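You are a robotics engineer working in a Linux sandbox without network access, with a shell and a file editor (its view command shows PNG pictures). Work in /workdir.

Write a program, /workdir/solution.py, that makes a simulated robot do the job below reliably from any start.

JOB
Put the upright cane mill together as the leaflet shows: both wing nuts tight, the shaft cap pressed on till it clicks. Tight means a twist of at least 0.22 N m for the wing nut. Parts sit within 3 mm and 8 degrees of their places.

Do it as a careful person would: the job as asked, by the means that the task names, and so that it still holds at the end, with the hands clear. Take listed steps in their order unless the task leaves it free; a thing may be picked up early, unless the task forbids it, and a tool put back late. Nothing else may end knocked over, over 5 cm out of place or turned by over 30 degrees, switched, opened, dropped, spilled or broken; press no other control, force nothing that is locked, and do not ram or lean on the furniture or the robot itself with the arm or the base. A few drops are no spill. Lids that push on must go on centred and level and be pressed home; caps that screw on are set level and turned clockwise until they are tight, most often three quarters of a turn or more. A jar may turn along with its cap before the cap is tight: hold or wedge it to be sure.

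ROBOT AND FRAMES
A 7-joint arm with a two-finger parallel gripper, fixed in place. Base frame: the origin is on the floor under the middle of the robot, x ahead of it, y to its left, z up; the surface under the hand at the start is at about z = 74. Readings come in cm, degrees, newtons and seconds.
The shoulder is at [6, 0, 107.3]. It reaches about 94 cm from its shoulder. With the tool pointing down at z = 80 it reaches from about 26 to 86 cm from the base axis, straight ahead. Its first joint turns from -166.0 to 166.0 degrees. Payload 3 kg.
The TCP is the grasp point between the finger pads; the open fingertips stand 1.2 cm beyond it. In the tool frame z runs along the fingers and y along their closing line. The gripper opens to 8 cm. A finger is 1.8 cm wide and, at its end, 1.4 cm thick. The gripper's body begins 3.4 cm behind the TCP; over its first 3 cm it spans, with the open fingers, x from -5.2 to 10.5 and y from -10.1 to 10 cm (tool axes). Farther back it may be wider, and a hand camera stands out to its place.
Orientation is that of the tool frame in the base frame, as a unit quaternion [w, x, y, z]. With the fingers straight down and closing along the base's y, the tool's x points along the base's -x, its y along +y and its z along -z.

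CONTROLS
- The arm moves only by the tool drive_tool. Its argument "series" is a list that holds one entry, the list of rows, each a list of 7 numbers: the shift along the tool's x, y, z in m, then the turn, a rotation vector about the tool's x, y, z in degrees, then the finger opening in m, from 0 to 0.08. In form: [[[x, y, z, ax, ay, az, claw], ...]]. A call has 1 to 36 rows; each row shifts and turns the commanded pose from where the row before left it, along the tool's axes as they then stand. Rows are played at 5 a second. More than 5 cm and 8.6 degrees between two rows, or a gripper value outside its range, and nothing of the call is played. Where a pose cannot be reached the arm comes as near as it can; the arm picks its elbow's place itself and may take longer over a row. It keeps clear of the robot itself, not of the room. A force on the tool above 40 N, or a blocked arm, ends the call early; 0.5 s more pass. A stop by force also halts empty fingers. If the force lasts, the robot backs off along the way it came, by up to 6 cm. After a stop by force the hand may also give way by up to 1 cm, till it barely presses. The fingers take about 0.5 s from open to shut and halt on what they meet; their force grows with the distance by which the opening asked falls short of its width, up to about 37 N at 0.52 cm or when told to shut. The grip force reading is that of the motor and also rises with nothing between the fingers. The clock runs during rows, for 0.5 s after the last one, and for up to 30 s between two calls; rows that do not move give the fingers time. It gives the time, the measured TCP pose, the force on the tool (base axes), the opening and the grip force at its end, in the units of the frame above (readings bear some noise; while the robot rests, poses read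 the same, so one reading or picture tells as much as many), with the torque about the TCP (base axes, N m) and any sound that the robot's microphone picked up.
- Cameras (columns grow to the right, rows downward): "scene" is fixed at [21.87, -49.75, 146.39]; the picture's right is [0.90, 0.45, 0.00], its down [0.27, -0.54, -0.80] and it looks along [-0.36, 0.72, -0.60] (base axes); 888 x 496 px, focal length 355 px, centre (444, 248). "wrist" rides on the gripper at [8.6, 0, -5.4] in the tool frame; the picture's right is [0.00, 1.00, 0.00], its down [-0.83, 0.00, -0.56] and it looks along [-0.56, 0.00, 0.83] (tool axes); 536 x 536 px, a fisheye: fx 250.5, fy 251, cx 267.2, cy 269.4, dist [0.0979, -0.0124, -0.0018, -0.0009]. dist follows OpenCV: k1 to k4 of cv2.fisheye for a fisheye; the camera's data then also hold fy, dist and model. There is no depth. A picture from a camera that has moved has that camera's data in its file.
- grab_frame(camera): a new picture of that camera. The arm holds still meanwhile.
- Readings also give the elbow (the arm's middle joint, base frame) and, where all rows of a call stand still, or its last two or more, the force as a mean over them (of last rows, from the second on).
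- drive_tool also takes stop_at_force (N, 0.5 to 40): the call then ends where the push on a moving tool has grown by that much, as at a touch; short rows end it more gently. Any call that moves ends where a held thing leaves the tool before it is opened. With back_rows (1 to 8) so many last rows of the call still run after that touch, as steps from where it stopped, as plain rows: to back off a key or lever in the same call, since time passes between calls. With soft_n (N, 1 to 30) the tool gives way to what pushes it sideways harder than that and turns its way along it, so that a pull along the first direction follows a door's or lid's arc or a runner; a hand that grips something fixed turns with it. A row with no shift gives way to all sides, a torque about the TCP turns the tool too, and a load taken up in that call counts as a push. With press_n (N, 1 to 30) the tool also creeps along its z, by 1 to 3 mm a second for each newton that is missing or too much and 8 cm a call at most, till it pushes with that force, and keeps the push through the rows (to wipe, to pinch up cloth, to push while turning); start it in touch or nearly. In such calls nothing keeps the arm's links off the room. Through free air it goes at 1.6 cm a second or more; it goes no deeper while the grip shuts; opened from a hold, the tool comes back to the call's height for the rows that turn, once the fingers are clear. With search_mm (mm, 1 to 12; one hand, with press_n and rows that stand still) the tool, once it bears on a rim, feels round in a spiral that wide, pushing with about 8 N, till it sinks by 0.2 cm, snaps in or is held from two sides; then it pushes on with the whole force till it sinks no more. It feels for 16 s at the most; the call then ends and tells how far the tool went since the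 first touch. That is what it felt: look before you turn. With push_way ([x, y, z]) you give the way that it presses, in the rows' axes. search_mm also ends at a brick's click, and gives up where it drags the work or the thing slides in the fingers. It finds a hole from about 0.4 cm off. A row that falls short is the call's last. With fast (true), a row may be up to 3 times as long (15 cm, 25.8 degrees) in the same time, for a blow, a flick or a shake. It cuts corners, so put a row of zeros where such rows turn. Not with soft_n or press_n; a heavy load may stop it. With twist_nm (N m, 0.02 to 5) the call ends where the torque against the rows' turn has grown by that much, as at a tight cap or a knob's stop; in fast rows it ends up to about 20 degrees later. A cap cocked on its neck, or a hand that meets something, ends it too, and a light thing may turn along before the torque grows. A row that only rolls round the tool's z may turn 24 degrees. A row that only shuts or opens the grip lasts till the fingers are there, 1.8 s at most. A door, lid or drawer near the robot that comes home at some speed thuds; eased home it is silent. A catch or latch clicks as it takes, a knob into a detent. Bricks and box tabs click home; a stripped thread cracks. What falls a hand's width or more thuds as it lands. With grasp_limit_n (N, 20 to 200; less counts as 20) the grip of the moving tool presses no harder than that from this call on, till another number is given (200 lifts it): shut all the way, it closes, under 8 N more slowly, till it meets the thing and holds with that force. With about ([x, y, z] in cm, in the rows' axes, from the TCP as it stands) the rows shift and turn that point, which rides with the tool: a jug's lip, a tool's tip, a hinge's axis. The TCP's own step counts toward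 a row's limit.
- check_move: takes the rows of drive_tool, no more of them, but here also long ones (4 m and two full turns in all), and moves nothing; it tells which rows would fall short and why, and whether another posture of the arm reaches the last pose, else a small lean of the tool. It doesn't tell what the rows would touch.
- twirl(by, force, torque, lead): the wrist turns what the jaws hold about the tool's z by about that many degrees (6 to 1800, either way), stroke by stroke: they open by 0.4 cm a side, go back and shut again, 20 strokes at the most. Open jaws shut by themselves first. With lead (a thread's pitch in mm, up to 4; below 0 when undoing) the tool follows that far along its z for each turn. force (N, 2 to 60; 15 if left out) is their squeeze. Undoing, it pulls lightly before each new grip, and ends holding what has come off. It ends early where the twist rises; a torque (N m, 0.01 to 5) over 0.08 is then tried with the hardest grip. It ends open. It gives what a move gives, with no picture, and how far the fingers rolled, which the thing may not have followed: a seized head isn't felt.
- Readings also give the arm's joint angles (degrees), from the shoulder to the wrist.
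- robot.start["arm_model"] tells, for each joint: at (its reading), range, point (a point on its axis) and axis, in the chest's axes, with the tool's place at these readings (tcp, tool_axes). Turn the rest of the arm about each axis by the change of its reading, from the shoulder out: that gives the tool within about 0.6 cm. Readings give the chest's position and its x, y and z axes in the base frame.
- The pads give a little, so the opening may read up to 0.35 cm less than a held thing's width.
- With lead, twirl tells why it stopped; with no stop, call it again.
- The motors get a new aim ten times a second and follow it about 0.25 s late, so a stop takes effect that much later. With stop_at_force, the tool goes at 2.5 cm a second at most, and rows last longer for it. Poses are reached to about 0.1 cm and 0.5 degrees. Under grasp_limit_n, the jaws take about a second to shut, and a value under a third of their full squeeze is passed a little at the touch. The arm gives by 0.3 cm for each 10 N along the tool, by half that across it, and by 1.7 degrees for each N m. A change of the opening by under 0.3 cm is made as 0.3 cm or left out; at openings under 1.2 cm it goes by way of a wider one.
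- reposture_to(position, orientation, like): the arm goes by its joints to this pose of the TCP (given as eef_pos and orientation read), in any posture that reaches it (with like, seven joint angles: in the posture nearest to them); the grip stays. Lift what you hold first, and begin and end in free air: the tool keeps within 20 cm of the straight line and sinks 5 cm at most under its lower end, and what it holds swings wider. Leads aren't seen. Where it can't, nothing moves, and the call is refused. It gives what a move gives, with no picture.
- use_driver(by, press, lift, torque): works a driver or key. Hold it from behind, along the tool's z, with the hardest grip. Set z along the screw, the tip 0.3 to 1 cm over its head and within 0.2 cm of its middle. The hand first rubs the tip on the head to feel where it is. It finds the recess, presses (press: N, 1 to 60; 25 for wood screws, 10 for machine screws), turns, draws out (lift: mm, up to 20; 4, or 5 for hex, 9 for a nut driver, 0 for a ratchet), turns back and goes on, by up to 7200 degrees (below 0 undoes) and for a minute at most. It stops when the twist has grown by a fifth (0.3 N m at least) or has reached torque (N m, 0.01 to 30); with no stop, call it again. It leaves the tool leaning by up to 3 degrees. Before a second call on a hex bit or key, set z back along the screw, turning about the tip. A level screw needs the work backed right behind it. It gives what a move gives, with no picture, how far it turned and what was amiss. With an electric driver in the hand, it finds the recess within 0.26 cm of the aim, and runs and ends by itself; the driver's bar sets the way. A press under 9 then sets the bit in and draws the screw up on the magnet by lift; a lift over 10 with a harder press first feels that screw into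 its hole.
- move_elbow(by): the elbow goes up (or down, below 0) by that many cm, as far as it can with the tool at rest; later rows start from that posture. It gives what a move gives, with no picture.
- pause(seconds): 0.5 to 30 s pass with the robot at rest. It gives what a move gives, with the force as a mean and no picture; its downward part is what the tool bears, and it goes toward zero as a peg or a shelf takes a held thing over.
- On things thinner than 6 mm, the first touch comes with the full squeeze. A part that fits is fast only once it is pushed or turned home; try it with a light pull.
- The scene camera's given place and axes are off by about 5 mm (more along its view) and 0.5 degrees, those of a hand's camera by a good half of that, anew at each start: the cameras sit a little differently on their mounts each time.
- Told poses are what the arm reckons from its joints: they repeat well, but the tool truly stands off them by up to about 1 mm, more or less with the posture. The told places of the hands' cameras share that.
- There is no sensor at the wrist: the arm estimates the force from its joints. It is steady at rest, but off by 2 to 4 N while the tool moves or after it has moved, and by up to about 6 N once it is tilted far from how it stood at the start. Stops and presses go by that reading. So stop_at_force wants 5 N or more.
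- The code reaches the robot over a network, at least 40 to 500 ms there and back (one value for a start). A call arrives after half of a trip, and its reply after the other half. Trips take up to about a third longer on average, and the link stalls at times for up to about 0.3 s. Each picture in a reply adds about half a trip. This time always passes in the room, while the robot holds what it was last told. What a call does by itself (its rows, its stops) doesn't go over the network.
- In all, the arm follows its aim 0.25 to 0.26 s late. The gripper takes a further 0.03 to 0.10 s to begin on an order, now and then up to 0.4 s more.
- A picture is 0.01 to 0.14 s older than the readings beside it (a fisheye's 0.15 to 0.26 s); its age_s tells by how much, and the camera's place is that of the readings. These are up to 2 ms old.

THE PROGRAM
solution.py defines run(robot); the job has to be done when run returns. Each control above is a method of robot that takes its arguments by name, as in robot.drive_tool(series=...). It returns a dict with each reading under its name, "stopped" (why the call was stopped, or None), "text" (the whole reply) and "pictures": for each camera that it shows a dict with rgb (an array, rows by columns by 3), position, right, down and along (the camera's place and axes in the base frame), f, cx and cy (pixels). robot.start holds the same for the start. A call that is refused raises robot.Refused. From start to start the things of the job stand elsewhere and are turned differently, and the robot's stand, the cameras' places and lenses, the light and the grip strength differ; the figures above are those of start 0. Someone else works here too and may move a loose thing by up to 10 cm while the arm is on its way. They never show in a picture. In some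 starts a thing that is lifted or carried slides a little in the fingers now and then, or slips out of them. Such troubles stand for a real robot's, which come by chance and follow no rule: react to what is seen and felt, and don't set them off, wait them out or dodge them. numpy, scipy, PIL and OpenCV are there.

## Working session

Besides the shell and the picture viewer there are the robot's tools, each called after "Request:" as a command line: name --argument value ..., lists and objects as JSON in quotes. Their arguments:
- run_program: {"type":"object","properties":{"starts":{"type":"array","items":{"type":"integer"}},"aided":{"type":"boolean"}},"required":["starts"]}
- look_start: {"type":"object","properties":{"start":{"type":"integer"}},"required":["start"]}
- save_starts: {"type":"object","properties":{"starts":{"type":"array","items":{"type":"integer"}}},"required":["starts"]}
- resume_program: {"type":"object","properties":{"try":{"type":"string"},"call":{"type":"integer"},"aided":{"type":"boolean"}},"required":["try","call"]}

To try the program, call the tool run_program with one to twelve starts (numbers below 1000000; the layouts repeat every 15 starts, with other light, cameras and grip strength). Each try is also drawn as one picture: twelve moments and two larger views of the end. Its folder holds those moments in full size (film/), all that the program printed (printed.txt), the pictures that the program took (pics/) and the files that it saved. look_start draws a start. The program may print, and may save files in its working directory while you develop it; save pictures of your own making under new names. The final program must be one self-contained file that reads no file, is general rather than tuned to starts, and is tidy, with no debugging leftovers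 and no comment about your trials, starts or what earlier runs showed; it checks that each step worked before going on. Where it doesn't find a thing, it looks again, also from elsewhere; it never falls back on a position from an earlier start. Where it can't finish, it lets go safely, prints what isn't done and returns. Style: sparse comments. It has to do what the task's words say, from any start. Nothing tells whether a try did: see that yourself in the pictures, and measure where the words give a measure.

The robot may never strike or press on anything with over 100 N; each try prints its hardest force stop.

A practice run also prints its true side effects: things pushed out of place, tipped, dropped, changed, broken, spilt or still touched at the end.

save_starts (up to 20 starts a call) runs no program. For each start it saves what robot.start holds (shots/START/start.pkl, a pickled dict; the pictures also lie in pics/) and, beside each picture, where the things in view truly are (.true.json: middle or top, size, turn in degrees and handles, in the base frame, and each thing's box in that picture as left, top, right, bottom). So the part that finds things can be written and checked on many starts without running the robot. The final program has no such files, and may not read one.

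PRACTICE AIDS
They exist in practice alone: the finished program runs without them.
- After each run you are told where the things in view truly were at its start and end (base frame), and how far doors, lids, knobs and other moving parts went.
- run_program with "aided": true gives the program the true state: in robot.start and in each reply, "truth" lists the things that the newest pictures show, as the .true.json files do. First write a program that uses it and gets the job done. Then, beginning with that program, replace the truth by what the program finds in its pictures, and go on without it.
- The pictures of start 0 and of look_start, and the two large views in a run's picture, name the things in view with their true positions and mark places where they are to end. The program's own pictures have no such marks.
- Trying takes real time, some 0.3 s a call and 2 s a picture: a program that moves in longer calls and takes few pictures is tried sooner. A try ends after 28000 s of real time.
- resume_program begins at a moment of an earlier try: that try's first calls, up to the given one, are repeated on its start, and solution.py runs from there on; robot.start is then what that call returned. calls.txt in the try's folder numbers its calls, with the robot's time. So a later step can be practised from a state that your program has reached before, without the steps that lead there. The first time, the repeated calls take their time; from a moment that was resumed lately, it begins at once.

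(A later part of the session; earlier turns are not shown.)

Request:
run_program --starts '[96,97,98,99,100,101,102,108]'

```text
start 96: the program ran to its end; ended at 1121 s after 467 calls; force stops 2, the hardest at 40 N; side effects: none; picture: runs/034_start96/film.png
truly, at the start (base frame, cm): bronze bush middle [55.0, 12.5, 75.1], turned 154.0 degrees; bronze bush middle [57.3, 29.2, 75.1], turned -178.0 degrees; bronze bush middle [53.9, 38.3, 75.1], turned -165.0 degrees; bronze bush middle [46.3, 17.2, 75.1], turned 99.0 degrees; bronze bush middle [50.1, 8.2, 75.1], turned 131.0 degrees; bronze bush middle [47.9, 29.9, 75.1], turned 156.0 degrees; short roller middle [29.8, 78.1, 80.5], turned -11.0 degrees; black gear middle [36.7, 36.7, 75.1], turned 26.0 degrees; long drive roller middle [29.2, 67.8, 82.6], turned -51.0 degrees; black gear middle [62.0, 6.3, 75.1], turned 171.0 degrees; short roller middle [16.7, 84.0, 80.5], turned 99.0 degrees; black gear middle [78.5, 26.7, 75.1], turned 43.0 degrees; green bridge plate middle [26.7, 33.8, 74.7], turned -39.0 degrees; red crank middle [3.5, 55.7, 81.4], turned -40.0 degrees; wing nut middle [61.9, 50.0, 74.7], turned 71.0 degrees; wing nut middle [65.4, 36.1, 74.7], turned -44.0 degrees
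truly, at the end (base frame, cm): bronze bush middle [33.8, 53.8, 89.9], turned 60.0 degrees; bronze bush middle [37.5, 50.2, 89.9], turned 137.0 degrees; bronze bush middle [41.1, 46.6, 89.9], turned -72.0 degrees; short roller middle [33.8, 53.8, 84.9], turned -101.0 degrees; black gear middle [41.1, 46.6, 87.5], turned 19.0 degrees; long drive roller middle [37.5, 50.1, 87.0], turned 75.0 degrees; black gear middle [37.5, 50.1, 87.5], turned 135.0 degrees; short roller middle [41.1, 46.5, 84.9], turned -161.0 degrees; black gear middle [33.8, 53.8, 87.5], turned 19.0 degrees; green bridge plate middle [37.4, 50.2, 89.5], turned -45.0 degrees; red crank middle [3.5, 55.7, 81.4], turned -40.0 degrees; wing nut middle [61.9, 50.0, 74.7], turned 71.0 degrees; wing nut middle [45.6, 42.1, 91.4], turned -163.0 degrees; black shaft cap middle [48.6, 61.4, 75.0], turned 116.0 degrees; leaflet middle [65.1, 72.2, 87.3], turned -43.0 degrees
Trouble('no nut can be reached') | seated 14 troubles 2 pics 109 cpu 479 MB 355

start 97: the program ran to its end; ended at 1018 s after 316 calls; force stops 0; side effects: yd roller2 on the floor; picture: runs/034_start97/film.png
truly, at the start (base frame, cm): bronze bush middle [37.7, -12.4, 75.1], turned 85.0 degrees; bronze bush middle [55.0, -35.2, 75.1], turned -15.0 degrees; bronze bush middle [62.3, -27.5, 75.1], turned 110.0 degrees; bronze bush middle [45.7, 0.3, 75.1], turned -78.0 degrees; bronze bush middle [50.7, 10.0, 75.1], turned 8.0 degrees; bronze bush middle [71.8, -30.3, 75.1], turned -9.0 degrees; short roller middle [47.3, 18.6, 80.5], turned -17.0 degrees; black gear middle [50.1, -10.4, 75.1], turned -119.0 degrees; long drive roller middle [66.6, 58.4, 82.6], turned -65.0 degrees; black gear middle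 [69.8, -14.6, 75.1], turned 104.0 degrees; short roller middle [67.9, 50.9, 76.4], turned -89.0 degrees; black gear middle [38.0, -5.2, 75.1], turned -60.0 degrees; green bridge plate middle [37.5, 15.8, 74.7], turned -84.0 degrees; red crank middle [42.1, 47.1, 81.4], turned -89.0 degrees; wing nut middle [34.9, -19.0, 74.7], turned -172.0 degrees; wing nut middle [63.4, -3.3, 74.7], turned 164.0 degrees
truly, at the end (base frame, cm): bronze bush middle [37.7, -12.4, 75.1], turned 85.0 degrees; bronze bush middle [57.0, 8.8, 79.3], turned 61.0 degrees; bronze bush middle [62.3, -27.5, 75.1], turned 110.0 degrees; bronze bush middle [42.0, 5.4, 75.3], turned 144.0 degrees; black gear middle [50.1, -10.4, 75.1], turned -119.0 degrees; black gear middle [69.8, -14.6, 75.1], turned 104.0 degrees; black gear middle [38.0, -5.2, 75.1], turned -60.0 degrees; green bridge plate middle [37.4, 15.8, 74.7], turned -85.0 degrees; red crank middle [42.1, 47.1, 81.4], turned -89.0 degrees; wing nut middle [34.9, -19.0, 74.7], turned -172.0 degrees; wing nut middle [47.7, -28.1, 74.8], turned 140.0 degrees; black shaft cap middle [62.6, -9.4, 75.0], turned 52.0 degrees
Trouble('a short is nowhere in sight') | seated 5 troubles 3 pics 98 cpu 808 MB 354

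start 98: the program ran to its end; ended at 1122 s after 634 calls; force stops 2, the hardest at 40 N; side effects: none; picture: runs/034_start98/film.png
truly, at the start (base frame, cm): bronze bush middle [40.8, 0.5, 75.1], turned 173.0 degrees; bronze bush middle [41.1, -23.4, 75.1], turned -28.0 degrees; bronze bush middle [74.6, -26.3, 75.1], turned 12.0 degrees; bronze bush middle [48.1, -33.1, 75.1], turned 124.0 degrees; bronze bush middle [48.8, -19.1, 75.1], turned -122.0 degrees; bronze bush middle [58.1, -14.8, 75.1], turned 180.0 degrees; short roller middle [76.3, 34.1, 80.5], turned -68.0 degrees; black gear middle [49.0, -11.0, 75.1], turned -146.0 degrees; long drive roller middle [39.6, 19.0, 82.6], turned -111.0 degrees; black gear middle [68.3, -4.9, 75.1], turned -19.0 degrees; short roller middle [72.6, 19.9, 80.5], turned -12.0 degrees; black gear middle [59.1, -6.5, 75.1], turned -126.0 degrees; green bridge plate middle [48.6, 8.9, 74.7], turned 91.0 degrees; red crank middle [45.7, 46.2, 81.4], turned -93.0 degrees; wing nut middle [68.7, 10.0, 74.7], turned 7.0 degrees; wing nut middle [79.2, -11.4, 74.7], turned -87.0 degrees
truly, at the end (base frame, cm): bronze bush middle [62.0, 8.9, 89.9], turned 72.0 degrees; bronze bush middle [62.0, 14.0, 89.9], turned 165.0 degrees; bronze bush middle [62.0, 19.0, 89.9], turned -124.0 degrees; short roller middle [62.0, 8.9, 84.9], turned -85.0 degrees; black gear middle [62.0, 19.0, 87.5], turned -25.0 degrees; long drive roller middle [62.1, 14.0, 87.0], turned -150.0 degrees; black gear middle [62.0, 8.9, 87.5], turned -25.0 degrees; short roller middle [62.0, 19.0, 84.9], turned -25.0 degrees; black gear middle [62.0, 14.0, 87.5], turned -90.0 degrees; green bridge plate middle [62.0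, 13.9, 89.5], turned 90.0 degrees; red crank middle [62.0, 6.5, 95.6], turned -90.0 degrees; wing nut middle [62.0, 2.5, 91.4], turned -151.0 degrees; wing nut middle [62.0, 25.5, 91.4], turned -50.0 degrees; black shaft cap middle [62.1, 14.0, 95.5], turned -57.0 degrees; leaflet middle [93.9, 18.2, 87.3], turned -85.0 degrees; roller block middle [51.6, 45.3, 76.8], turned -93.0 degrees
ok | seated 17 troubles 2 pics 112 cpu 200 MB 355

start 99: the program ran to its end; ended at 1021 s after 595 calls; force stops 0; side effects: none; picture: runs/034_start99/film.png
truly, at the start (base frame, cm): bronze bush middle [64.8, -5.7, 75.1], turned -107.0 degrees; bronze bush middle [70.9, 0.8, 75.1], turned -43.0 degrees; bronze bush middle [50.2, -8.2, 75.1], turned 5.0 degrees; bronze bush middle [58.7, -21.1, 75.1], turned 86.0 degrees; bronze bush middle [71.7, -15.4, 75.1], turned 75.0 degrees; bronze bush middle [79.5, 22.9, 75.1], turned -125.0 degrees; short roller middle [85.5, 33.7, 80.5], turned -56.0 degrees; black gear middle [57.8, -13.2, 75.1], turned 59.0 degrees; long drive roller middle [50.2, 47.0, 82.6], turned -138.0 degrees; black gear middle [71.6, -7.1, 75.1], turned 10.0 degrees; short roller middle [60.7, 29.9, 80.5], turned 2.0 degrees; black gear middle [81.1, -9.8, 75.1], turned -74.0 degrees; green bridge plate middle [50.9, 19.4, 74.7], turned -87.0 degrees; red crank middle [62.6, 52.8, 81.4], turned -74.0 degrees; wing nut middle [73.8, -23.5, 74.7], turned 46.0 degrees; wing nut middle [87.5, -20.0, 74.7], turned -100.0 degrees
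truly, at the end (base frame, cm): bronze bush middle [72.1, 19.0, 89.9], turned -74.0 degrees; bronze bush middle [72.1, 14.0, 89.9], turned 119.0 degrees; bronze bush middle [72.1, 24.1, 89.9], turned -134.0 degrees; short roller middle [72.1, 13.9, 84.9], turned 33.0 degrees; black gear middle [72.1, 19.0, 87.5], turned -90.0 degrees; long drive roller middle [72.1, 19.0, 87.0], turned 150.0 degrees; black gear middle [72.1, 14.0, 87.5], turned -26.0 degrees; short roller middle [72.1, 24.0, 84.9], turned 154.0 degrees; black gear middle [72.1, 24.1, 87.5], turned -26.0 degrees; green bridge plate middle [72.0, 19.1, 89.5], turned 90.0 degrees; red crank middle [72.1, 11.5, 95.6], turned -90.0 degrees; wing nut middle [72.0, 30.5, 91.4], turned -12.0 degrees; wing nut middle [72.0, 7.5, 91.4], turned 138.0 degrees; black shaft cap middle [72.1, 19.0, 95.5], turned 160.0 degrees; leaflet middle [104.7, 20.1, 87.3], turned -92.0 degrees; roller block middle [68.5, 53.9, 76.8], turned -74.0 degrees
ok | seated 17 troubles 1 pics 98 cpu 151 MB 357

start 100: the program ran to its end; ended at 1235 s after 593 calls; force stops 0; side effects: none; picture: runs/034_start100/film.png
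truly, at the start (base frame, cm): bronze bush middle [51.8, 24.5, 75.1], turned 110.0 degrees; bronze bush middle [47.1, 16.5, 75.1], turned -125.0 degrees; bronze bush middle [60.7, 9.3, 75.1], turned -138.0 degrees; bronze bush middle [51.9, 3.9, 75.1], turned 18.0 degrees; bronze bush middle [60.6, 47.0, 75.1], turned 105.0 degrees; bronze bush middle [60.3, 16.9, 75.1], turned 98.0 degrees; short roller middle [29.6, 72.2, 80.5], turned -81.0 degrees; black gear middle [80.0, 36.6, 75.1], turned 142.0 degrees; long drive roller middle [19.8, 42.0, 82.6], turned -137.0 degrees; black gear middle [57.9, 28.2, 75.1], turned -59.0 degrees; short roller middle [27.3, 77.0, 76.4], turned 125.0 degrees; black gear middle [68.2, 13.3, 75.1], turned -114.0 degrees; green bridge plate middle [33.3, 31.0, 74.7], turned 107.0 degrees; red crank middle [10.1, 56.9, 81.4], turned -53.0 degrees; wing nut middle [86.2, 24.6, 74.7], turned -84.0 degrees; wing nut middle [75.2, 9.9, 74.7], turned -172.0 degrees
truly, at the end (base frame, cm): bronze bush middle [44.4, 43.1, 89.9], turned -91.0 degrees; bronze bush middle [48.1, 39.5, 89.9], turned -85.0 degrees; bronze bush middle [40.9, 46.7, 89.9], turned -173.0 degrees; short roller middle [41.0, 46.7, 84.9], turned -161.0 degrees; black gear middle [48.1, 39.4, 87.5], turned -161.0 degrees; long drive roller middle [44.4, 43.1, 87.0], turned 137.0 degrees; black gear middle [44.5, 43.1, 87.5], turned -44.0 degrees; short roller middle [48.1, 39.4, 84.9], turned -40.0 degrees; black gear middle [40.9, 46.6, 87.5], turned -161.0 degrees; green bridge plate middle [44.5, 43.1, 89.5], turned 135.0 degrees; red crank middle [49.9, 37.9, 95.6], turned -44.0 degrees; wing nut middle [36.4, 51.3, 91.4], turned -18.0 degrees; wing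 nut middle [52.7, 35.0, 91.4], turned -147.0 degrees; black shaft cap middle [44.5, 43.0, 95.5], turned 1.0 degrees; leaflet middle [59.9, 71.1, 87.3], turned -44.0 degrees; roller block middle [15.2, 60.1, 76.8], turned -53.0 degrees
ok | seated 17 troubles 0 pics 104 cpu 347 MB 357

start 101: the program ran to its end; ended at 955 s after 555 calls; force stops 0; side effects: none; picture: runs/034_start101/film.png
truly, at the start (base frame, cm): bronze bush middle [29.4, 26.6, 75.1], turned 1.0 degrees; bronze bush middle [53.2, 8.6, 75.1], turned 63.0 degrees; bronze bush middle [40.3, 21.0, 75.1], turned 111.0 degrees; bronze bush middle [50.4, 48.2, 75.1], turned 116.0 degrees; bronze bush middle [59.4, 48.3, 75.1], turned 179.0 degrees; bronze bush middle [69.6, 13.4, 75.1], turned -73.0 degrees; short roller middle [2.9, 56.0, 80.5], turned -49.0 degrees; black gear middle [52.8, 27.5, 75.1], turned -113.0 degrees; long drive roller middle [11.7, 46.4, 82.6], turned 102.0 degrees; black gear middle [84.1, 22.0, 75.1], turned 163.0 degrees; short roller middle [34.6, 68.3, 80.5], turned 151.0 degrees; black gear middle [59.4, 19.2, 75.1], turned 74.0 degrees; green bridge plate middle [30.0, 37.1, 74.7], turned 143.0 degrees; red crank middle [10.2, 59.1, 81.4], turned -45.0 degrees; wing nut middle [69.4, 27.3, 74.7], turned -106.0 degrees; wing nut middle [85.0, 32.9, 74.7], turned 164.0 degrees
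truly, at the end (base frame, cm): bronze bush middle [44.6, 43.1, 89.9], turned -106.0 degrees; bronze bush middle [41.0, 46.7, 89.9], turned 103.0 degrees; bronze bush middle [37.4, 50.3, 89.9], turned 167.0 degrees; short roller middle [44.7, 43.1, 84.9], turned -99.0 degrees; black gear middle [41.0, 46.7, 87.5], turned -44.0 degrees; long drive roller middle [41.0, 46.7, 87.0], turned 75.0 degrees; black gear middle [44.6, 43.1, 87.5], turned 20.0 degrees; short roller middle [37.4, 50.3, 84.9], turned -40.0 degrees; black gear middle [37.4, 50.3, 87.5], turned -161.0 degrees; green bridge plate middle [41.0, 46.7, 89.5], turned -45.0 degrees; red crank middle [46.4, 41.4, 95.6], turned -45.0 degrees; wing nut middle [49.2, 38.5, 91.4], turned -150.0 degrees; wing nut middle [32.9, 54.8, 91.4], turned -1.0 degrees; black shaft cap middle [41.1, 46.7, 95.5], turned 173.0 degrees; leaflet middle [63.8, 67.6, 87.3], turned -46.0 degrees; roller block middle [14.9, 62.9, 76.8], turned -45.0 degrees
ok | seated 17 troubles 0 pics 89 cpu 135 MB 355

start 102: the program ran to its end; ended at 1131 s after 601 calls; force stops 0; side effects: none; picture: runs/034_start102/film.png
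truly, at the start (base frame, cm): bronze bush middle [57.0, 48.3, 75.1], turned 43.0 degrees; bronze bush middle [65.9, 45.3, 75.1], turned 86.0 degrees; bronze bush middle [38.6, 21.1, 75.1], turned -125.0 degrees; bronze bush middle [48.0, 11.1, 75.1], turned -38.0 degrees; bronze bush middle [56.2, 36.7, 75.1], turned 71.0 degrees; bronze bush middle [52.1, 18.1, 75.1], turned -72.0 degrees; short roller middle [32.6, 67.6, 80.5], turned -12.0 degrees; black gear middle [43.5, 60.3, 75.1], turned -79.0 degrees; long drive roller middle [25.0, 82.0, 82.6], turned 43.0 degrees; black gear middle [45.4, 27.8, 75.1], turned -57.0 degrees; short roller middle [0.1, 57.7, 80.5], turned 75.0 degrees; black gear middle [63.6, 18.6, 75.1], turned -32.0 degrees; green bridge plate middle [24.9, 38.2, 74.7], turned -32.0 degrees; red crank middle [3.5, 68.5, 81.4], turned -48.0 degrees; wing nut middle [66.2, 33.3, 74.7], turned 126.0 degrees; wing nut middle [52.0, 51.9, 74.7], turned -1.0 degrees
truly, at the end (base frame, cm): bronze bush middle [30.4, 57.3, 89.9], turned 114.0 degrees; bronze bush middle [34.0, 53.8, 89.9], turned 30.0 degrees; bronze bush middle [37.6, 50.2, 89.9], turned -90.0 degrees; short roller middle [37.5, 50.2, 84.9], turned 140.0 degrees; black gear middle [37.6, 50.2, 87.5], turned -161.0 degrees; long drive roller middle [34.0, 53.8, 87.0], turned -165.0 degrees; black gear middle [30.4, 57.3, 87.5], turned 19.0 degrees; short roller middle [30.4, 57.3, 84.9], turned 79.0 degrees; black gear middle [34.0, 53.7, 87.5], turned -43.0 degrees; green bridge plate middle [34.0, 53.8, 89.5], turned 135.0 degrees; red crank middle [39.4, 48.5, 95.6], turned -45.0 degrees; wing nut middle [25.8, 61.9, 91.4], turned 1.0 degrees; wing nut middle [42.1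, 45.6, 91.4], turned -135.0 degrees; black shaft cap middle [34.0, 53.8, 95.5], turned -135.0 degrees; leaflet middle [59.4, 74.1, 87.3], turned -44.0 degrees; roller block middle [8.3, 72.1, 76.8], turned -48.0 degrees
ok | seated 17 troubles 0 pics 107 cpu 178 MB 356

start 108: the program ran to its end; ended at 1323 s after 638 calls; force stops 0; side effects: none; picture: runs/034_start108/film.png
truly, at the start (base frame, cm): bronze bush middle [43.8, 18.6, 75.1], turned 163.0 degrees; bronze bush middle [50.8, 9.7, 75.1], turned -57.0 degrees; bronze bush middle [50.0, 0.8, 75.1], turned 18.0 degrees; bronze bush middle [48.6, 44.2, 75.1], turned -47.0 degrees; bronze bush middle [67.1, 17.5, 75.1], turned 12.0 degrees; bronze bush middle [59.1, 12.1, 75.1], turned 156.0 degrees; short roller middle [47.9, 54.2, 80.5], turned 1.0 degrees; black gear middle [71.1, -1.3, 75.1], turned 125.0 degrees; long drive roller middle [27.5, 47.7, 82.7], turned -168.0 degrees; black gear middle [66.0, 33.2, 75.1], turned -2.0 degrees; short roller middle [33.3, 59.0, 80.5], turned 162.0 degrees; black gear middle [75.0, 12.2, 75.1], turned 133.0 degrees; green bridge plate middle [26.2, 27.4, 74.7], turned -48.0 degrees; red crank middle [10.2, 52.0, 81.4], turned -45.0 degrees; wing nut middle [76.6, 29.7, 74.7], turned 117.0 degrees; wing nut middle [62.0, 1.0, 74.7], turned 69.0 degrees
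truly, at the end (base frame, cm): bronze bush middle [41.1, 39.6, 89.9], turned 151.0 degrees; bronze bush middle [37.4, 43.2, 89.9], turned 57.0 degrees; bronze bush middle [44.6, 36.0, 89.9], turned -37.0 degrees; short roller middle [37.4, 43.2, 84.9], turned 20.0 degrees; black gear middle [44.6, 36.0, 87.5], turned 20.0 degrees; long drive roller middle [41.1, 39.6, 87.0], turned 135.0 degrees; black gear middle [41.1, 39.6, 87.5], turned 135.0 degrees; short roller middle [44.6, 36.0, 84.9], turned 20.0 degrees; black gear middle [37.4, 43.2, 87.5], turned -160.0 degrees; green bridge plate middle [41.0, 39.6, 89.5], turned -45.0 degrees; red crank middle [46.5, 34.3, 95.5], turned -45.0 degrees; wing nut middle [32.9, 47.7, 91.4], turned -27.0 degrees; wing nut middle [49.1, 31.5, 91.4], turned -92.0 degrees; black shaft cap middle [41.2, 39.6, 95.5], turned 86.0 degrees; leaflet middle [71.1, 55.9, 87.3], turned -45.0 degrees; roller block middle [14.8, 55.9, 76.8], turned -45.0 degrees
ok | seated 17 troubles 3 pics 124 cpu 211 MB 356
```

```bash
cd /workdir && ls && wc -l src/*.py && cat lg.sh && ./lg.sh 34 96 220 | tail -80
```

```text
both.sh
build.sh
cmp.py
core.py
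dev.py
e1.py
e10.py
e11.py
e12.py
e13.py
e14.py
e15.py
e16.py
e17.py
e18.py
e18b.py
e19.py
e2.py
e20.py
e21.py
e22.py
e23.py
e24.py
e25.py
e26.py
e27.py
e28.py
e29.py
e3.py
e30.py
e31.py
e32.py
e33.py
e34.py
e35.py
e36.py
e4.py
e5.py
e6.py
e7.py
e8.py
e9.py
ed.py
lg.sh
lib0.py
mk.sh
mount0.pkl
pics
replay.py
res.py
runs
rv.py
shots
solution.py
src
start0
strip.py
sv.py
t1.py
t10.py
t2.py
t3.py
t4.py
t5.py
t6.py
t7.py
t8.py
t9.py
t_base.py
t_dev.py
t_drop.py
t_nut.py
t_skill.py
tab.py
two.sh
v
vis.py
   253 src/a_geom.py
   185 src/b_shapes.py
   246 src/c_vision.py
   366 src/d_find.py
   186 src/e_arm.py
   162 src/f_plan.py
   142 src/g_grasps.py
   265 src/h_world.py
   246 src/j_look.py
   499 src/k_job.py
    13 src/z_run.py
  2563 total
#!/bin/bash
# short log from the first trouble on
awk '/DROP|TROUBLE/{f=1} f' runs/$(printf %03d $1)_start$2/log.txt | grep -v 'travel\|elbow\|stroke\|  close \[\|  aim \|in hand\|plan cost\|  seen \|lowered\|  grip \|confirm \[\|lost view\|slipped out | None\|    \[\|^  \|Traceback\|looking for' | sed 's/array(//g; s/stopped in row.*//' | cut -c1-${3:-110}
 669 TROUBLE stopped on the way: 
 672 fetch nut from [64.1 57.2 74.7]
 692    ! 
 692 TROUBLE stopped on the way: 
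 704   16.0 ([78.9, 58.7, 74.7]), 117, '1.00 0.26')
 713   close ([74. , 52.7, 74.7]), 117, '0.91 0.18') view 81
 713   16.0 ([64.2, 61.3, 74.7]), 117, '0.93 0.16')
 725   close ([59.3, 65.9, 74.7]), 117, '0.86 0.15') view 83
 725   16.0 ([56.2, 67.6, 74.7]), 117, '0.89 0.19')
 740   close ([57.9, 66.9, 74.7]), 117, '0.96 0.25') view 85
 740   32.0 ([49.1, 75.3, 74.7]), 117, '0.91 0.17')
 762   close ([49.4, 74.9, 74.7]), 117, '0.90 0.16') view 87
 762   32.0 ([48.1, 83.2, 74.7]), 117, '0.89 0.14')
 786   close ([48.4, 83.5, 74.7]), 117, '0.91 0.13') view 89
 786   32.0 ([52.5, 78.8, 74.7]), 117, '0.91 0.17')
 811   close ([48.8, 75.3, 74.7]), 117, '0.93 0.19') view 91
 843   200.0 ([50.7, 78.2, 74.7]), 117, '0.91 0.17')
 874   close ([49.5, 74.5, 74.7]), 117, '0.90 0.18') view 100
 874   200.0 ([50.7, 78.2, 74.7]), 117, '0.91 0.17')
 910   close ([49.5, 74.5, 74.7]), 117, '0.90 0.18') view 102
 910   200.0 ([65.3, 36.1, 74.7]), 117, '1.42 0.52')
 948   close ([65.3, 36.1, 74.7]), 117, '1.48 0.53') view 104
 948 mount nut from [65.3 36.1 74.7]
 981 tighten nut from [45.7 42.  92.1]
 988   nut [-0.05  0.01] 5.8 0.28 j7 -28.7 view 109
<run_path>.Trouble: no nut can be reached
```

```bash
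cd /workdir && cat src/k_job.py
```

```text
# ---------------------------------------------------------------- moving the parts

class Handler(Surveyor):
    """Takes parts up and puts them down."""

    def approach(self, thing, planner):
        """Hovers over a thing until the pictures agree with the plan for it, and gives that plan."""
        arm, views, trusted = self.arm, [], set()
        for _ in range(7):
            move = planner()
            if move is None:
                raise Trouble(f'there is no way to get at the {thing.kind}')
            self.aimed, opening = thing.pose @ move.grasp.tool, move.grasp.opening or 6.0
            hover, joints = self.hover(self.aimed, move.from_joints, opening)
            if views and gap(arm.tool, hover) < 1.0 and angle_between(arm.tool, hover) < 8:
                return move, views
            self.travel(hover, joints, opening)
            views = views[-1:] + [arm.look()]
            missing = self.keep_track(thing, views, trusted)
            if missing:
                before, views = missing.core, []
                self.find_again(missing, before)
                if np.linalg.norm(missing.core - before) < 0.5:
                    trusted.add(missing)
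        raise Trouble(f'the {thing.kind} does not hold still in the pictures')

    def hover(self, T, joints, opening):
        """The lowest pose over T that leaves some room."""
        obstacles = self.world.obstacles().near(T)
        rungs = ladder(self.kin, T, joints, T[2, 3] + 19)
        return next((rung for rung in rungs[1:] if min(obstacles.room(rung[0], opening)) > 0.9), rungs[-1])

    def keep_track(self, thing, views, trusted):
        """Fits a thing anew. Gives it or a neighbour if that is not where it was."""
        world, before = self.world, thing.pose
        share = refit(thing, views, world.blockers(thing.core, thing))
        colour = self.colour_at(thing, views[-1]) or 0.0
        self.note(f'  seen {thing.kind} moved {(thing.pose - before)[:3, 3]} turn {rotvec(thing.pose @ inv(before))} share {share:.2f} colour {colour:.2f}')
        if share + colour < 0.75:
            thing.pose = before
            if thing not in trusted:
                return thing
        return next((other for other in world.around(thing.core, thing, *trusted)
                     if other in world.loose() and self.seems_gone(other, views[-1])), None)

    def reach(self, thing, planner):
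        """Brings the open fingers round a thing in the way that the planner likes best, and gives that plan."""
        arm, world = self.arm, self.world
        move, views = self.approach(thing, planner)
        self.note(f'  plan cost {move.cost:.1f} tilt {180 - tilt_of(thing.pose @ move.grasp.tool):.0f}>{180 - tilt_of(move.goal @ move.grasp.tool):.0f} {move.from_joints.round()}')
        hover, grasp = arm.tool, move.grasp
        T = thing.pose @ grasp.tool
        arm.line(raised(T, max(hover[2, 3] - T[2, 3] - 0.5, 1.2)), 2, claw=grasp.opening)
        self.gently(raised(T, 1.2), rest=1)
        view = arm.look()
        turning = 0.3 if LOOKS[thing.kind].period and thing.kind not in ROLLERS else 0
        lean = 0 if thing.level else 0.2
        seen, share = fit(thing.shape, thing.pose, views + [view], (0.5, 0.5, lean, lean, lean, turning), (4, 3, 2, 1.5),
                          world.blockers(thing.core, thing), pivot=LOOKS[thing.kind].core)
        self.note(f'  close {(seen - thing.pose)[:3, 3]} {rotvec(seen @ inv(thing.pose))} {share:.2f} view {getattr(view, "n", 0)}')
        if self.seems_gone(thing, view):
            raise Trouble(f'the {thing.kind} is no longer there')
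        thing.pose = seen
        arm.settle(raised(seen @ grasp.tool, 1.2), 0.05)
        wing_on_table = thing.kind == 'nut' and 90 < tilt_of(seen) < 105 and not grasp.rough
        self.gently(raised(seen @ grasp.tool, -0.1 * wing_on_table))
        return move

    def pick(self, thing, planner, height=2.5):
        arm, move = self.arm, self.reach(thing, planner)
        grasp = move.grasp
        arm.grip(0)
        off = inv(arm.tool) @ thing.pose @ grasp.tool
        self.note(f'  grip {arm.opening} for {grasp.width:.2f} off {off[:3, 3]}')
        if not max(grasp.width - (1.1 if grasp.rough else 0.45), 0.5) <= arm.opening <= grasp.width + 0.45:
            arm.grip(grasp.opening)
            raise Trouble(f'the fingers missed the {thing.kind}')
        self.grip = shift(0, -off[1, 3], 0) @ inv(arm.tool) @ thing.pose
        self.held, self.width = thing, arm.opening
        thing.seated = False
        self.lift(height)
        return move

    def lift(self, height):
        arm, T = self.arm, raised(self.arm.tool, height)
        for _ in range(3):
            free = arm.line(T, 1.5, stop_at_force=25)
            self.check_hold()
            if free:
                return
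            if arm.force[2] < -25:
                break
        self.release()
        raise Trouble('the part is stuck')

    def drag(self, thing, planner):
        """Slides a thing along the table under the shut fingertips."""
        arm, (move, _) = self.arm, self.approach(thing, planner)
        T, way = thing.pose @ move.grasp.tool, (move.goal - thing.pose)[:3, 3]
        arm.line(raised(T, arm.tool[2, 3] - T[2, 3]), 2, claw=0, rest=3)
        self.gently(raised(T, 0.8))
        arm.settle(raised(T, 0.8), 0.05)
        pressing = dict(press_n=20 if thing.kind == 'plate' else 9, push_way=self.downward())
        self.descend(raised(T, -0.2), 6, stride=0.4)
        arm.play([arm.tool] * 5, **pressing)
        self.note(f'  pressed {(arm.tool - T)[:3, 3]} F {arm.force} way {way} tilt {180 - tilt_of(T):.0f}')
        count = int(np.linalg.norm(way) / 0.4)
        arm.play([shift(way * (k + 1) / count) @ arm.tool for k in range(count)], **pressing)
        self.note(f'  dragged {(arm.tool - T)[:3, 3]} F {arm.force} {arm.stopped}')
        self.rise(4)
        before, thing.drags = thing.core, thing.drags + 1
        self.find_again(thing, before + way / 2)
        if np.linalg.norm(thing.core - before) < 0.5 * np.linalg.norm(way):
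            raise Trouble(f'the {thing.kind} did not come along')

    def downward(self):
        return [float(x) for x in -self.arm.tool[2, :3]]

    def descend(self, T, force, **options):
        """Goes down to a pose; a stop by force counts as a touch only if it comes again at once."""
        for _ in range(4):
            before = self.arm.tool
            if self.arm.line(T, stop_at_force=force, **options) or before[2, 3] - self.arm.tool[2, 3] < 0.12:
                break
            self.check_hold()

    def gently(self, T, **options):
        self.descend(T, 9, stride=1.5, **options)
        if self.arm.tool[2, 3] - T[2, 3] > 0.3:
            raise Trouble('the hand met something on its way down')

    def rise(self, height):
        arm = self.arm
        arm.follow([T for T, _ in ladder(self.kin, arm.tool, arm.joints, arm.tool[2, 3] + height + 2.9)], stride=2.0)

    def check_hold(self):
        if self.held:
            self.held.pose = self.arm.tool @ self.grip
            if self.arm.opening < 0.5 * self.width:
                raise Trouble(f'the {self.held.kind} slipped out')

    def weigh_up(self, view):
        """Measures how the held thing sits in the fingers; tells whether it has slid."""
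        thing, tool = self.held, view.tool
        blockers = self.world.blockers(tool[:3, 3], thing)
        options = dict(blockers=blockers, axes=tool, pivot=inv(self.grip)[:3, 3])
        freedom = (0.4, 0.1, 0.2, 0.05, 0.5, 0.3 if LOOKS[thing.kind].period else 0.02)
        T, share = fit(thing.shape, tool @ self.grip, [view], freedom, **options)
        slid = align(thing.shape, tool @ self.grip, [view], (0.35, 0.03, 0.35, 1, 10, 2), **options)
        slid, other = fit(thing.shape, slid, [view], freedom, (3, 2, 1.5), **options)
        grip = inv(tool) @ (slid if other > share + 0.06 else T)
        change = grip @ inv(self.grip)
        self.note(f'  in hand {change[:3, 3]} {rotvec(change)} {share:.2f}/{other:.2f} w {self.arm.opening} view {getattr(view, "n", 0)}')
        self.grip = grip
        return np.linalg.norm(change[:3, 3]) > 0.3 or np.linalg.norm(rotvec(change)) > 4

    def carry(self, move, height):
        """Brings the held thing to that height over a goal; gives the plan as it then stands and a picture."""
        arm, thing = self.arm, self.held
        for _ in range(4):
            T = raised(move.goal, height) @ inv(self.grip)
            if gap(arm.tool, T) < 3 and angle_between(arm.tool, T) < 15:
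                arm.line(T, 1.5, rest=1)
            else:
                self.travel(T, move.to_joints)
            self.check_hold()
            view = arm.look()
            if not self.weigh_up(view):
                return move, view
            self.check_hold()
            grasp = move.grasp._replace(tool=inv(self.grip))
            goals = [(T, cost + angle_between(T, move.goal) / 20) for T, cost in move.goals]
            move = self.world.plan(thing, goals, [grasp], held=True)
            if move is None:
                break
        raise Trouble(f'the {thing.kind} has slid too far in the fingers')

    def lower(self, goal, force=8, extra=0.1):
        """Lowers the held thing to a pose or till it meets something, and tells how high over the pose it is."""
        self.descend(raised(goal, -extra) @ inv(self.grip), force, stride=0.6)
        self.check_hold()
        self.note(f'  lowered {(self.held.pose - goal)[:3, 3]} F {self.arm.force} {(self.arm.stopped or "")[:60]}')
        return self.held.pose[2, 3] - goal[2, 3]

    def release(self):
        arm, thing = self.arm, self.held
        arm.grip(min(8.0, self.width + RELEASE + 0.1))
        self.held = None
        self.rise(max(apply(thing.pose, thing.shape.corners)[:, 2].max() + 2 - arm.tool[2, 3], 3))

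    def put_down(self, move):
        thing = self.held
        if thing.kind in ROLLERS + ('crank',) and not move.grasp.rough:
            move, _ = self.carry(move, 2.0)
        else:
            self.travel(raised(move.goal, 2.0) @ inv(self.grip), move.to_joints)
        self.lower(move.goal, 7, 0.1)
        thing.pose = shift(*(thing.pose - move.goal)[:2, 3], 0) @ move.goal
        self.release()
        if move.grasp.rough or thing.kind == 'nut':
            self.find_again(thing, thing.core)

    def fetch(self, thing, planner):
        self.put_down(self.pick(thing, planner))

    def recover(self, doubtful=None):
        """Frees the hand after a step that went wrong."""
        arm, thing = self.arm, self.held
        if thing is None:
            self.rise(6)
            if doubtful in self.world.loose():
                self.find_again(doubtful, doubtful.core)
        elif arm.opening < 0.5 * self.width:
            self.held, point = None, arm.tool[:3, 3]
            self.note(f'  lost view {getattr(arm.look(), "n", 0)}')
            self.review(point, self.find_again(thing, point))
        else:
            self.check_hold()
            move = self.world.put_away(thing, self.grip, self.width)
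            if move is None:
                raise Trouble(f'there is no place to put the {thing.kind} down')
            self.put_down(move)


# ---------------------------------------------------------------- the job

NUT_TIGHT_Z, NUT_GRIP_Z, NUT_LEAD, NUT_TWIST = 16.2, 18.6, 0.125, 0.75
NAMES = {'long': 'long roller', 'short': 'short roller', 'nut': 'wing nut', 'cap': 'shaft cap'}


class Job(Handler):
    def aim(self, seat, goal, view):
        """The goal as this picture shows it, going by the part that takes the held one or else by the frame."""
        world = self.world
        bases = [thing for thing in world.things if thing.kind == seat.base and thing.seated]
        for base in sorted(bases, key=lambda thing: gap(thing.pose, goal))[:1] + world.things[:1]:
            blockers = world.blockers(goal[:3, 3], base, self.held) + [(self.held.shape, view.tool @ self.grip)]
            local = apply(inv(base.pose), goal[:3, 3])
            T, share = fit(base.shape, base.pose, [view], (0.3, 0.3, 0.08, 0, 0, 0.03), (4, 3, 2, 1.5), blockers, pivot=local)
            if share > 0.2:
                spot = apply(T, [np.copysign(seat.x, local[0]) if base.kind in ('frame', 'plate') else 0, 0, 0])
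                self.note(f'  aim {base.kind} {(spot - goal[:3, 3])[:2]} dz {T[2, 3] - base.pose[2, 3]:.2f} share {share:.2f}')
                return shift(*(spot - goal[:3, 3])[:2], 0) @ goal
        return goal

    def feel_in(self, force):
        arm = self.arm
        arm.play([arm.tool] * 2, press_n=force, search_mm=4, push_way=self.downward())
        self.note('  felt: ' + ' | '.join(line for line in arm.text.split('\n') if 'search' in line or 'touch' in line)[:300])
        self.check_hold()

    def lift_off(self, seat, goal):
        height = goal[2, 3] + seat.entry + 1.0 - self.held.pose[2, 3]
        if height > 0 and flat_gap(self.held.pose, goal) < 1.5:
            self.lift(height)

    def turn_in_place(self, goal):
        """Turns the held part on its seat to the goal's turn."""
        start = self.held.pose
        goal = shift((start - goal)[:3, 3]) @ goal
        self.arm.play([raised(T, 0.1) @ inv(self.grip) for T in self.arm.segment(start, goal, 1, 4)])

    def insert(self, move, seat):
        """Puts the held part on its seat. Where a hexagon does not take, it tries other turns."""
        arm, thing = self.arm, self.held
        force, near_enough = 12 if seat.kind in ('crank', 'cap') else 8, 0.7 if seat.kind in ROLLERS else 0.45
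        if self.world.sits_in(thing, seat) and angle_between(thing.pose, move.goal) < 35:
            self.turn_in_place(move.goal)
            goal = shift(*(thing.pose - move.goal)[:2, 3], 0) @ move.goal
            if self.lower(goal, force) < near_enough:
                return goal
        for wiggle in (0, 0, 9, -9, 18, -18, 27, -27) if seat.kind in ('gear', 'crank') else (0, 0, 0, 0):
            self.lift_off(seat, move.goal)
            move, view = self.carry(move, seat.entry + 1.5)
            goal = self.aim(seat, move.goal, view) @ rz(wiggle)
            arm.line(raised(goal, seat.entry + 0.3) @ inv(self.grip), 1)
            arm.settle(raised(goal, seat.entry + 0.3) @ inv(self.grip))
            left = self.lower(goal, force)
            for _ in range(2):
                if left > 0.3:
                    self.note(f'  stuck view {getattr(arm.look(), "n", 0)}')
                    self.feel_in(force)
                    goal = shift(*(thing.pose - goal)[:2, 3], 0) @ goal
                    before, left = left, self.lower(goal, force)
                    if left > before - 0.3:
                        break
            if wiggle and left < 1.45:
                goal = goal @ rz(-wiggle)
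                self.turn_in_place(goal)
                left = self.lower(goal, force)
            if left < near_enough:
                return goal
        self.lift_off(seat, move.goal)
        raise Trouble(f'the {seat.kind} does not go in')

    def press_home(self):
        arm = self.arm
        for force in (16, 22, 30):
            if 'snap' not in arm.heard:
                arm.play([arm.tool] * 8, press_n=force, push_way=self.downward())
                self.note(f'  pressed {force} z {(arm.tool @ self.grip)[2, 3] - TABLE:.2f} F {arm.force} {arm.heard}')
        if 'snap' not in arm.heard:
            raise Trouble('the cap has not clicked')

    def confirm(self, thing):
        """Makes sure that a part has stayed on its seat."""
        views, blockers = [self.arm.look()], self.world.blockers(thing.core, thing)
        freedom = (0.2, 0.2, 0.03, 0, 0, 0.3 if LOOKS[thing.kind].period else 0)
        T, share = fit(thing.shape, thing.pose, views, freedom, (3, 2, 1.5), blockers)
        self.note(f'  confirm {(T - thing.pose)[:3, 3]} {wrap(yaw_of(T) - yaw_of(thing.pose)):.1f} {share:.2f} {self.arm.heard} view {getattr(views[0], "n", 0)}')
        if share < 0.27:
            T, share = fit(thing.shape, thing.pose, self.inspect(thing.core, 2), freedom, (3, 2, 1.5), blockers)
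            self.note(f'  confirm again {(T - thing.pose)[:3, 3]} {wrap(yaw_of(T) - yaw_of(thing.pose)):.1f} {share:.2f}')
        thing.seated = share > 0.22
        if thing.seated:
            thing.pose = T
        else:
            self.review(thing.core, self.find_again(thing, thing.core))

    def mount(self, thing, planner, seat):
        turn_known = not thing.lying
        move = self.pick(thing, planner, 0.1 if self.world.sits_in(thing, seat) else 2.5)
        self.arm.heard = ''
        thing.pose = self.insert(move, seat)
        if thing.kind == 'cap':
            self.press_home()
        self.release()
        self.confirm(thing)
        if not turn_known or thing.kind in ROLLERS and self.width > (1.7 if thing.kind == 'short' else 1.2):
            thing.seated = False

    def tighten(self, nut):
        """Turns a wing nut by its body, half a turn at a time."""
        arm, world = self.arm, self.world
        poses = np.array([shift(*nut.pose[:2, 3], TABLE + NUT_GRIP_Z) @ rz(yaw_of(nut.pose) + turn) @ TOOL_DOWN for turn in (0, 180)])
        joints, _ = self.kin.solve(poses)
        k = np.argmin(np.abs(joints[:, 6] + 90))
        self.travel(raised(poses[k], 4), joints[k], 5.4)
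        view, blockers = arm.look(), world.blockers(nut.core, nut)
        nut.pose = align(nut.shape, nut.pose, [view], (0, 0, 0, 0, 0, 10 + 30 * len(nut.failures)), blockers)
        nut.pose, share = fit(nut.shape, nut.pose, [view], (0.2, 0.2, 0, 0, 0, 1), blockers=blockers)
        self.note(f'  nut {(nut.pose - poses[k])[:2, 3]} {wrap(yaw_of(nut.pose) - yaw_of(poses[k]), 180):.1f} {share:.2f} j7 {arm.joints[6]} view {getattr(view, "n", 0)}')
        turn = wrap(yaw_of(nut.pose) - yaw_of(poses[k]), 180)
        T = shift(*(nut.pose - poses[k])[:2, 3], nut.pose[2, 3] - TABLE - last_seat(nut).z) @ poses[k] @ rz(-turn)
        arm.line(raised(T, 2.5))
        arm.settle(raised(T, 2.5))
        self.gently(T)
        for _ in range(20):
            arm.settle(T)
            arm.grip(0)
            if not 1.2 < arm.opening < 2.6:
                arm.grip(5.4)
                self.rise(4)
                self.confirm(nut)
                raise Trouble('the fingers missed the wing nut')
            start = arm.tool
            if not arm.roll(max(45 - arm.joints[6], 30), twist_nm=0.6):
                for _ in range(10):
                    if arm.torque[2] < NUT_TWIST and arm.joints[6] < 105 and not arm.roll(6):
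                        break
            angle, tight = -wrap(yaw_of(arm.tool) - yaw_of(start) + 150) + 150, arm.torque[2] >= NUT_TWIST
            self.note(f'  stroke {angle:.0f} z {nut.pose[2, 3] - TABLE:.2f} w {arm.opening} M {arm.torque} F {arm.force} {(arm.stopped or "")[:70]}')
            sunk = NUT_LEAD * angle / 360
            nut.pose, T = raised(nut.pose, -sunk) @ rz(-angle), raised(T, -sunk) @ rz(angle)
            arm.grip(5.4)
            if tight:
                break
            if arm.joints[6] > 0:
                arm.roll(-180)
                T = T @ rz(-180)
        self.rise(5)
        nut.tight = tight and nut.pose[2, 3] < TABLE + NUT_TIGHT_Z + 0.15
        if not nut.tight:
            raise Trouble('a wing nut does not come down tight')

    def ways_to_free(self, thing, seat):
        """The (cost, thing, action, planner) that bring a thing to a better place, in a list that may be empty."""
        world, ways = self.world, []
        means = [(1.5, self.fetch, world.righter if thing.fallen else functools.partial(world.fetcher, seat=seat))]
        if world.on_table_top(thing) and thing.kind not in ROLLERS + ('crank',):
            means.append((10 + 4 * thing.drags, self.drag, world.dragger))
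        for extra, action, make_planner in means + [(3 if world.on_mill(thing) else 9 if thing.fallen else 14, self.fetch, world.rescuer)]:
            if all(way[0] > extra for way in ways):
                planner = make_planner(thing)
                move = planner()
                ways += [(extra + move.cost, thing, action, planner)] if move else []
        return ways

    def ways_round(self, thing, seat):
        """Ways to get at a thing that is hard to take: to move it, or to move a neighbour."""
        world, ways = self.world, self.ways_to_free(thing, seat)
        if all(way[0] > 9 for way in ways):
            now = world.can_take(thing, thing.pose)
            for other in world.around(thing.core, thing, radius=14):
                then = world.can_take(thing, thing.pose, (other,)) if other in world.loose() else np.inf
                if then < now - 1 or other in world.loose() and not ways:
                    ways += [(cost + min(then, 20), *way) for cost, *way in self.ways_to_free(other, last_seat(other))]
        return ways

    def next_action(self, seat):
        """The (cost, thing, action, planner) that brings a seat nearest to being filled, or None."""
        world, options = self.world, []
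        things = world.loose(seat.kind)
        things = [thing for thing in things if gap(thing.pose, world.seat_goals(seat)[0][0]) < 1] or things
        for thing in things:
            planner = functools.partial(world.to_seat, thing, seat)
            move = planner()
            if move:
                options.append((move.cost - self.near_mill(thing) - 20 * world.on_mill(thing), thing, functools.partial(self.mount, seat=seat), planner))
        for thing in things:
            if min((option[0] for option in options), default=np.inf) > 5:
                options += self.ways_round(thing, seat)
        return min(options, key=lambda option: option[0], default=None)

    def near_mill(self, thing):
        return thing.kind not in ROLLERS and FRAME.distance(apply(inv(self.world.frame), thing.core)) < 12

    def attempt(self, thing, action, *planner):
        self.note(f'{getattr(action, "func", action).__name__} {thing.kind} from {thing.core.round(1)}')
        self.aimed = thing.pose
        try:
            return action(thing, *planner)
        except Trouble as trouble:
            self.note(f'TROUBLE {trouble} | {self.arm.stopped}')
            thing.failures.append(self.aimed)
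        for _ in range(3):
            try:
                return self.recover(thing if len(thing.failures) > 1 else None)
            except Trouble as trouble:
                self.note(f'TROUBLE in recovering: {trouble} | {self.arm.stopped}')
                pass
        raise Trouble('the hand could not be freed')

    def make_room(self):
        """Moves aside the parts that the hand could not get at once the mill stands taller."""
        world = self.world
        for thing in filter(self.near_mill, world.loose()):
            seat = last_seat(thing)
            for _ in range(5):
                cost = world.onward_cost(thing, thing.pose, seat) if thing in world.things else 0
                way = min(self.ways_round(thing, seat), key=lambda way: way[0], default=None) if cost > 5 else None
                if way is None or way[0] > cost:
                    break
                self.attempt(*way[1:])

    def clear_mill(self):
        """Takes off what has fallen onto the mill, unless it can go straight to an open seat."""
        world = self.world
        for thing in filter(world.on_mill, world.loose()):
            while thing in world.things and world.on_mill(thing) and len(thing.failures) < 6:
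                if any(seat.kind == thing.kind and world.to_seat(thing, seat) for seat in world.open_seats()):
                    break
                way = min(self.ways_to_free(thing, last_seat(thing)), key=lambda way: way[0], default=None)
                if way is None:
                    break
                self.attempt(*way[1:])

    def work_on(self, seat):
        world = self.world
        if world.seated_in(seat):
            return self.attempt(world.seated_in(seat), self.tighten)
        if not world.loose(seat.kind):
            self.find_again(Thing(seat.kind, world.frame), world.frame[:3, 3])
        option = self.next_action(seat)
        if option is None:
            raise Trouble(f'no {seat.kind} can be reached')
        self.attempt(*option[1:])

    def assemble(self):
        tries = collections.Counter()
        while todo := [k for k, seat in enumerate(SEATS) if not self.world.done(seat)]:
            seat = SEATS[todo[0]]
            tries[todo[0]] += 1
            if tries[todo[0]] > 12:
                raise Trouble(f'a {seat.kind} could not be put in')
            self.clear_mill()
            if tries[todo[0]] == 1 and seat.kind in ('long', 'gear', 'plate') and seat.x == 0:
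                self.make_room()
            self.work_on(seat)

    def stand_clear(self):
        """Puts down what is still in the hand and takes the hand away from the mill."""
        for step in (self.recover, self.let_go, lambda: self.rise(10), lambda: self.look_from(0, 40, 42.0)):
            with contextlib.suppress(Trouble):
                step()

    def let_go(self):
        """Lowers the held thing till it rests on something, and opens the fingers."""
        if self.held:
            self.descend(raised(self.arm.tool, TABLE + 1.5 - self.arm.tool[2, 3]), 8, stride=1.0)
            self.release()

    def left_undone(self):
        if not self.world.things:
            return ['the whole job']
        return [f'{"tightening a" if self.world.seated_in(seat) else "putting in a"} {NAMES.get(seat.kind, seat.kind)}'
                for seat in SEATS if not self.world.done(seat)]
```

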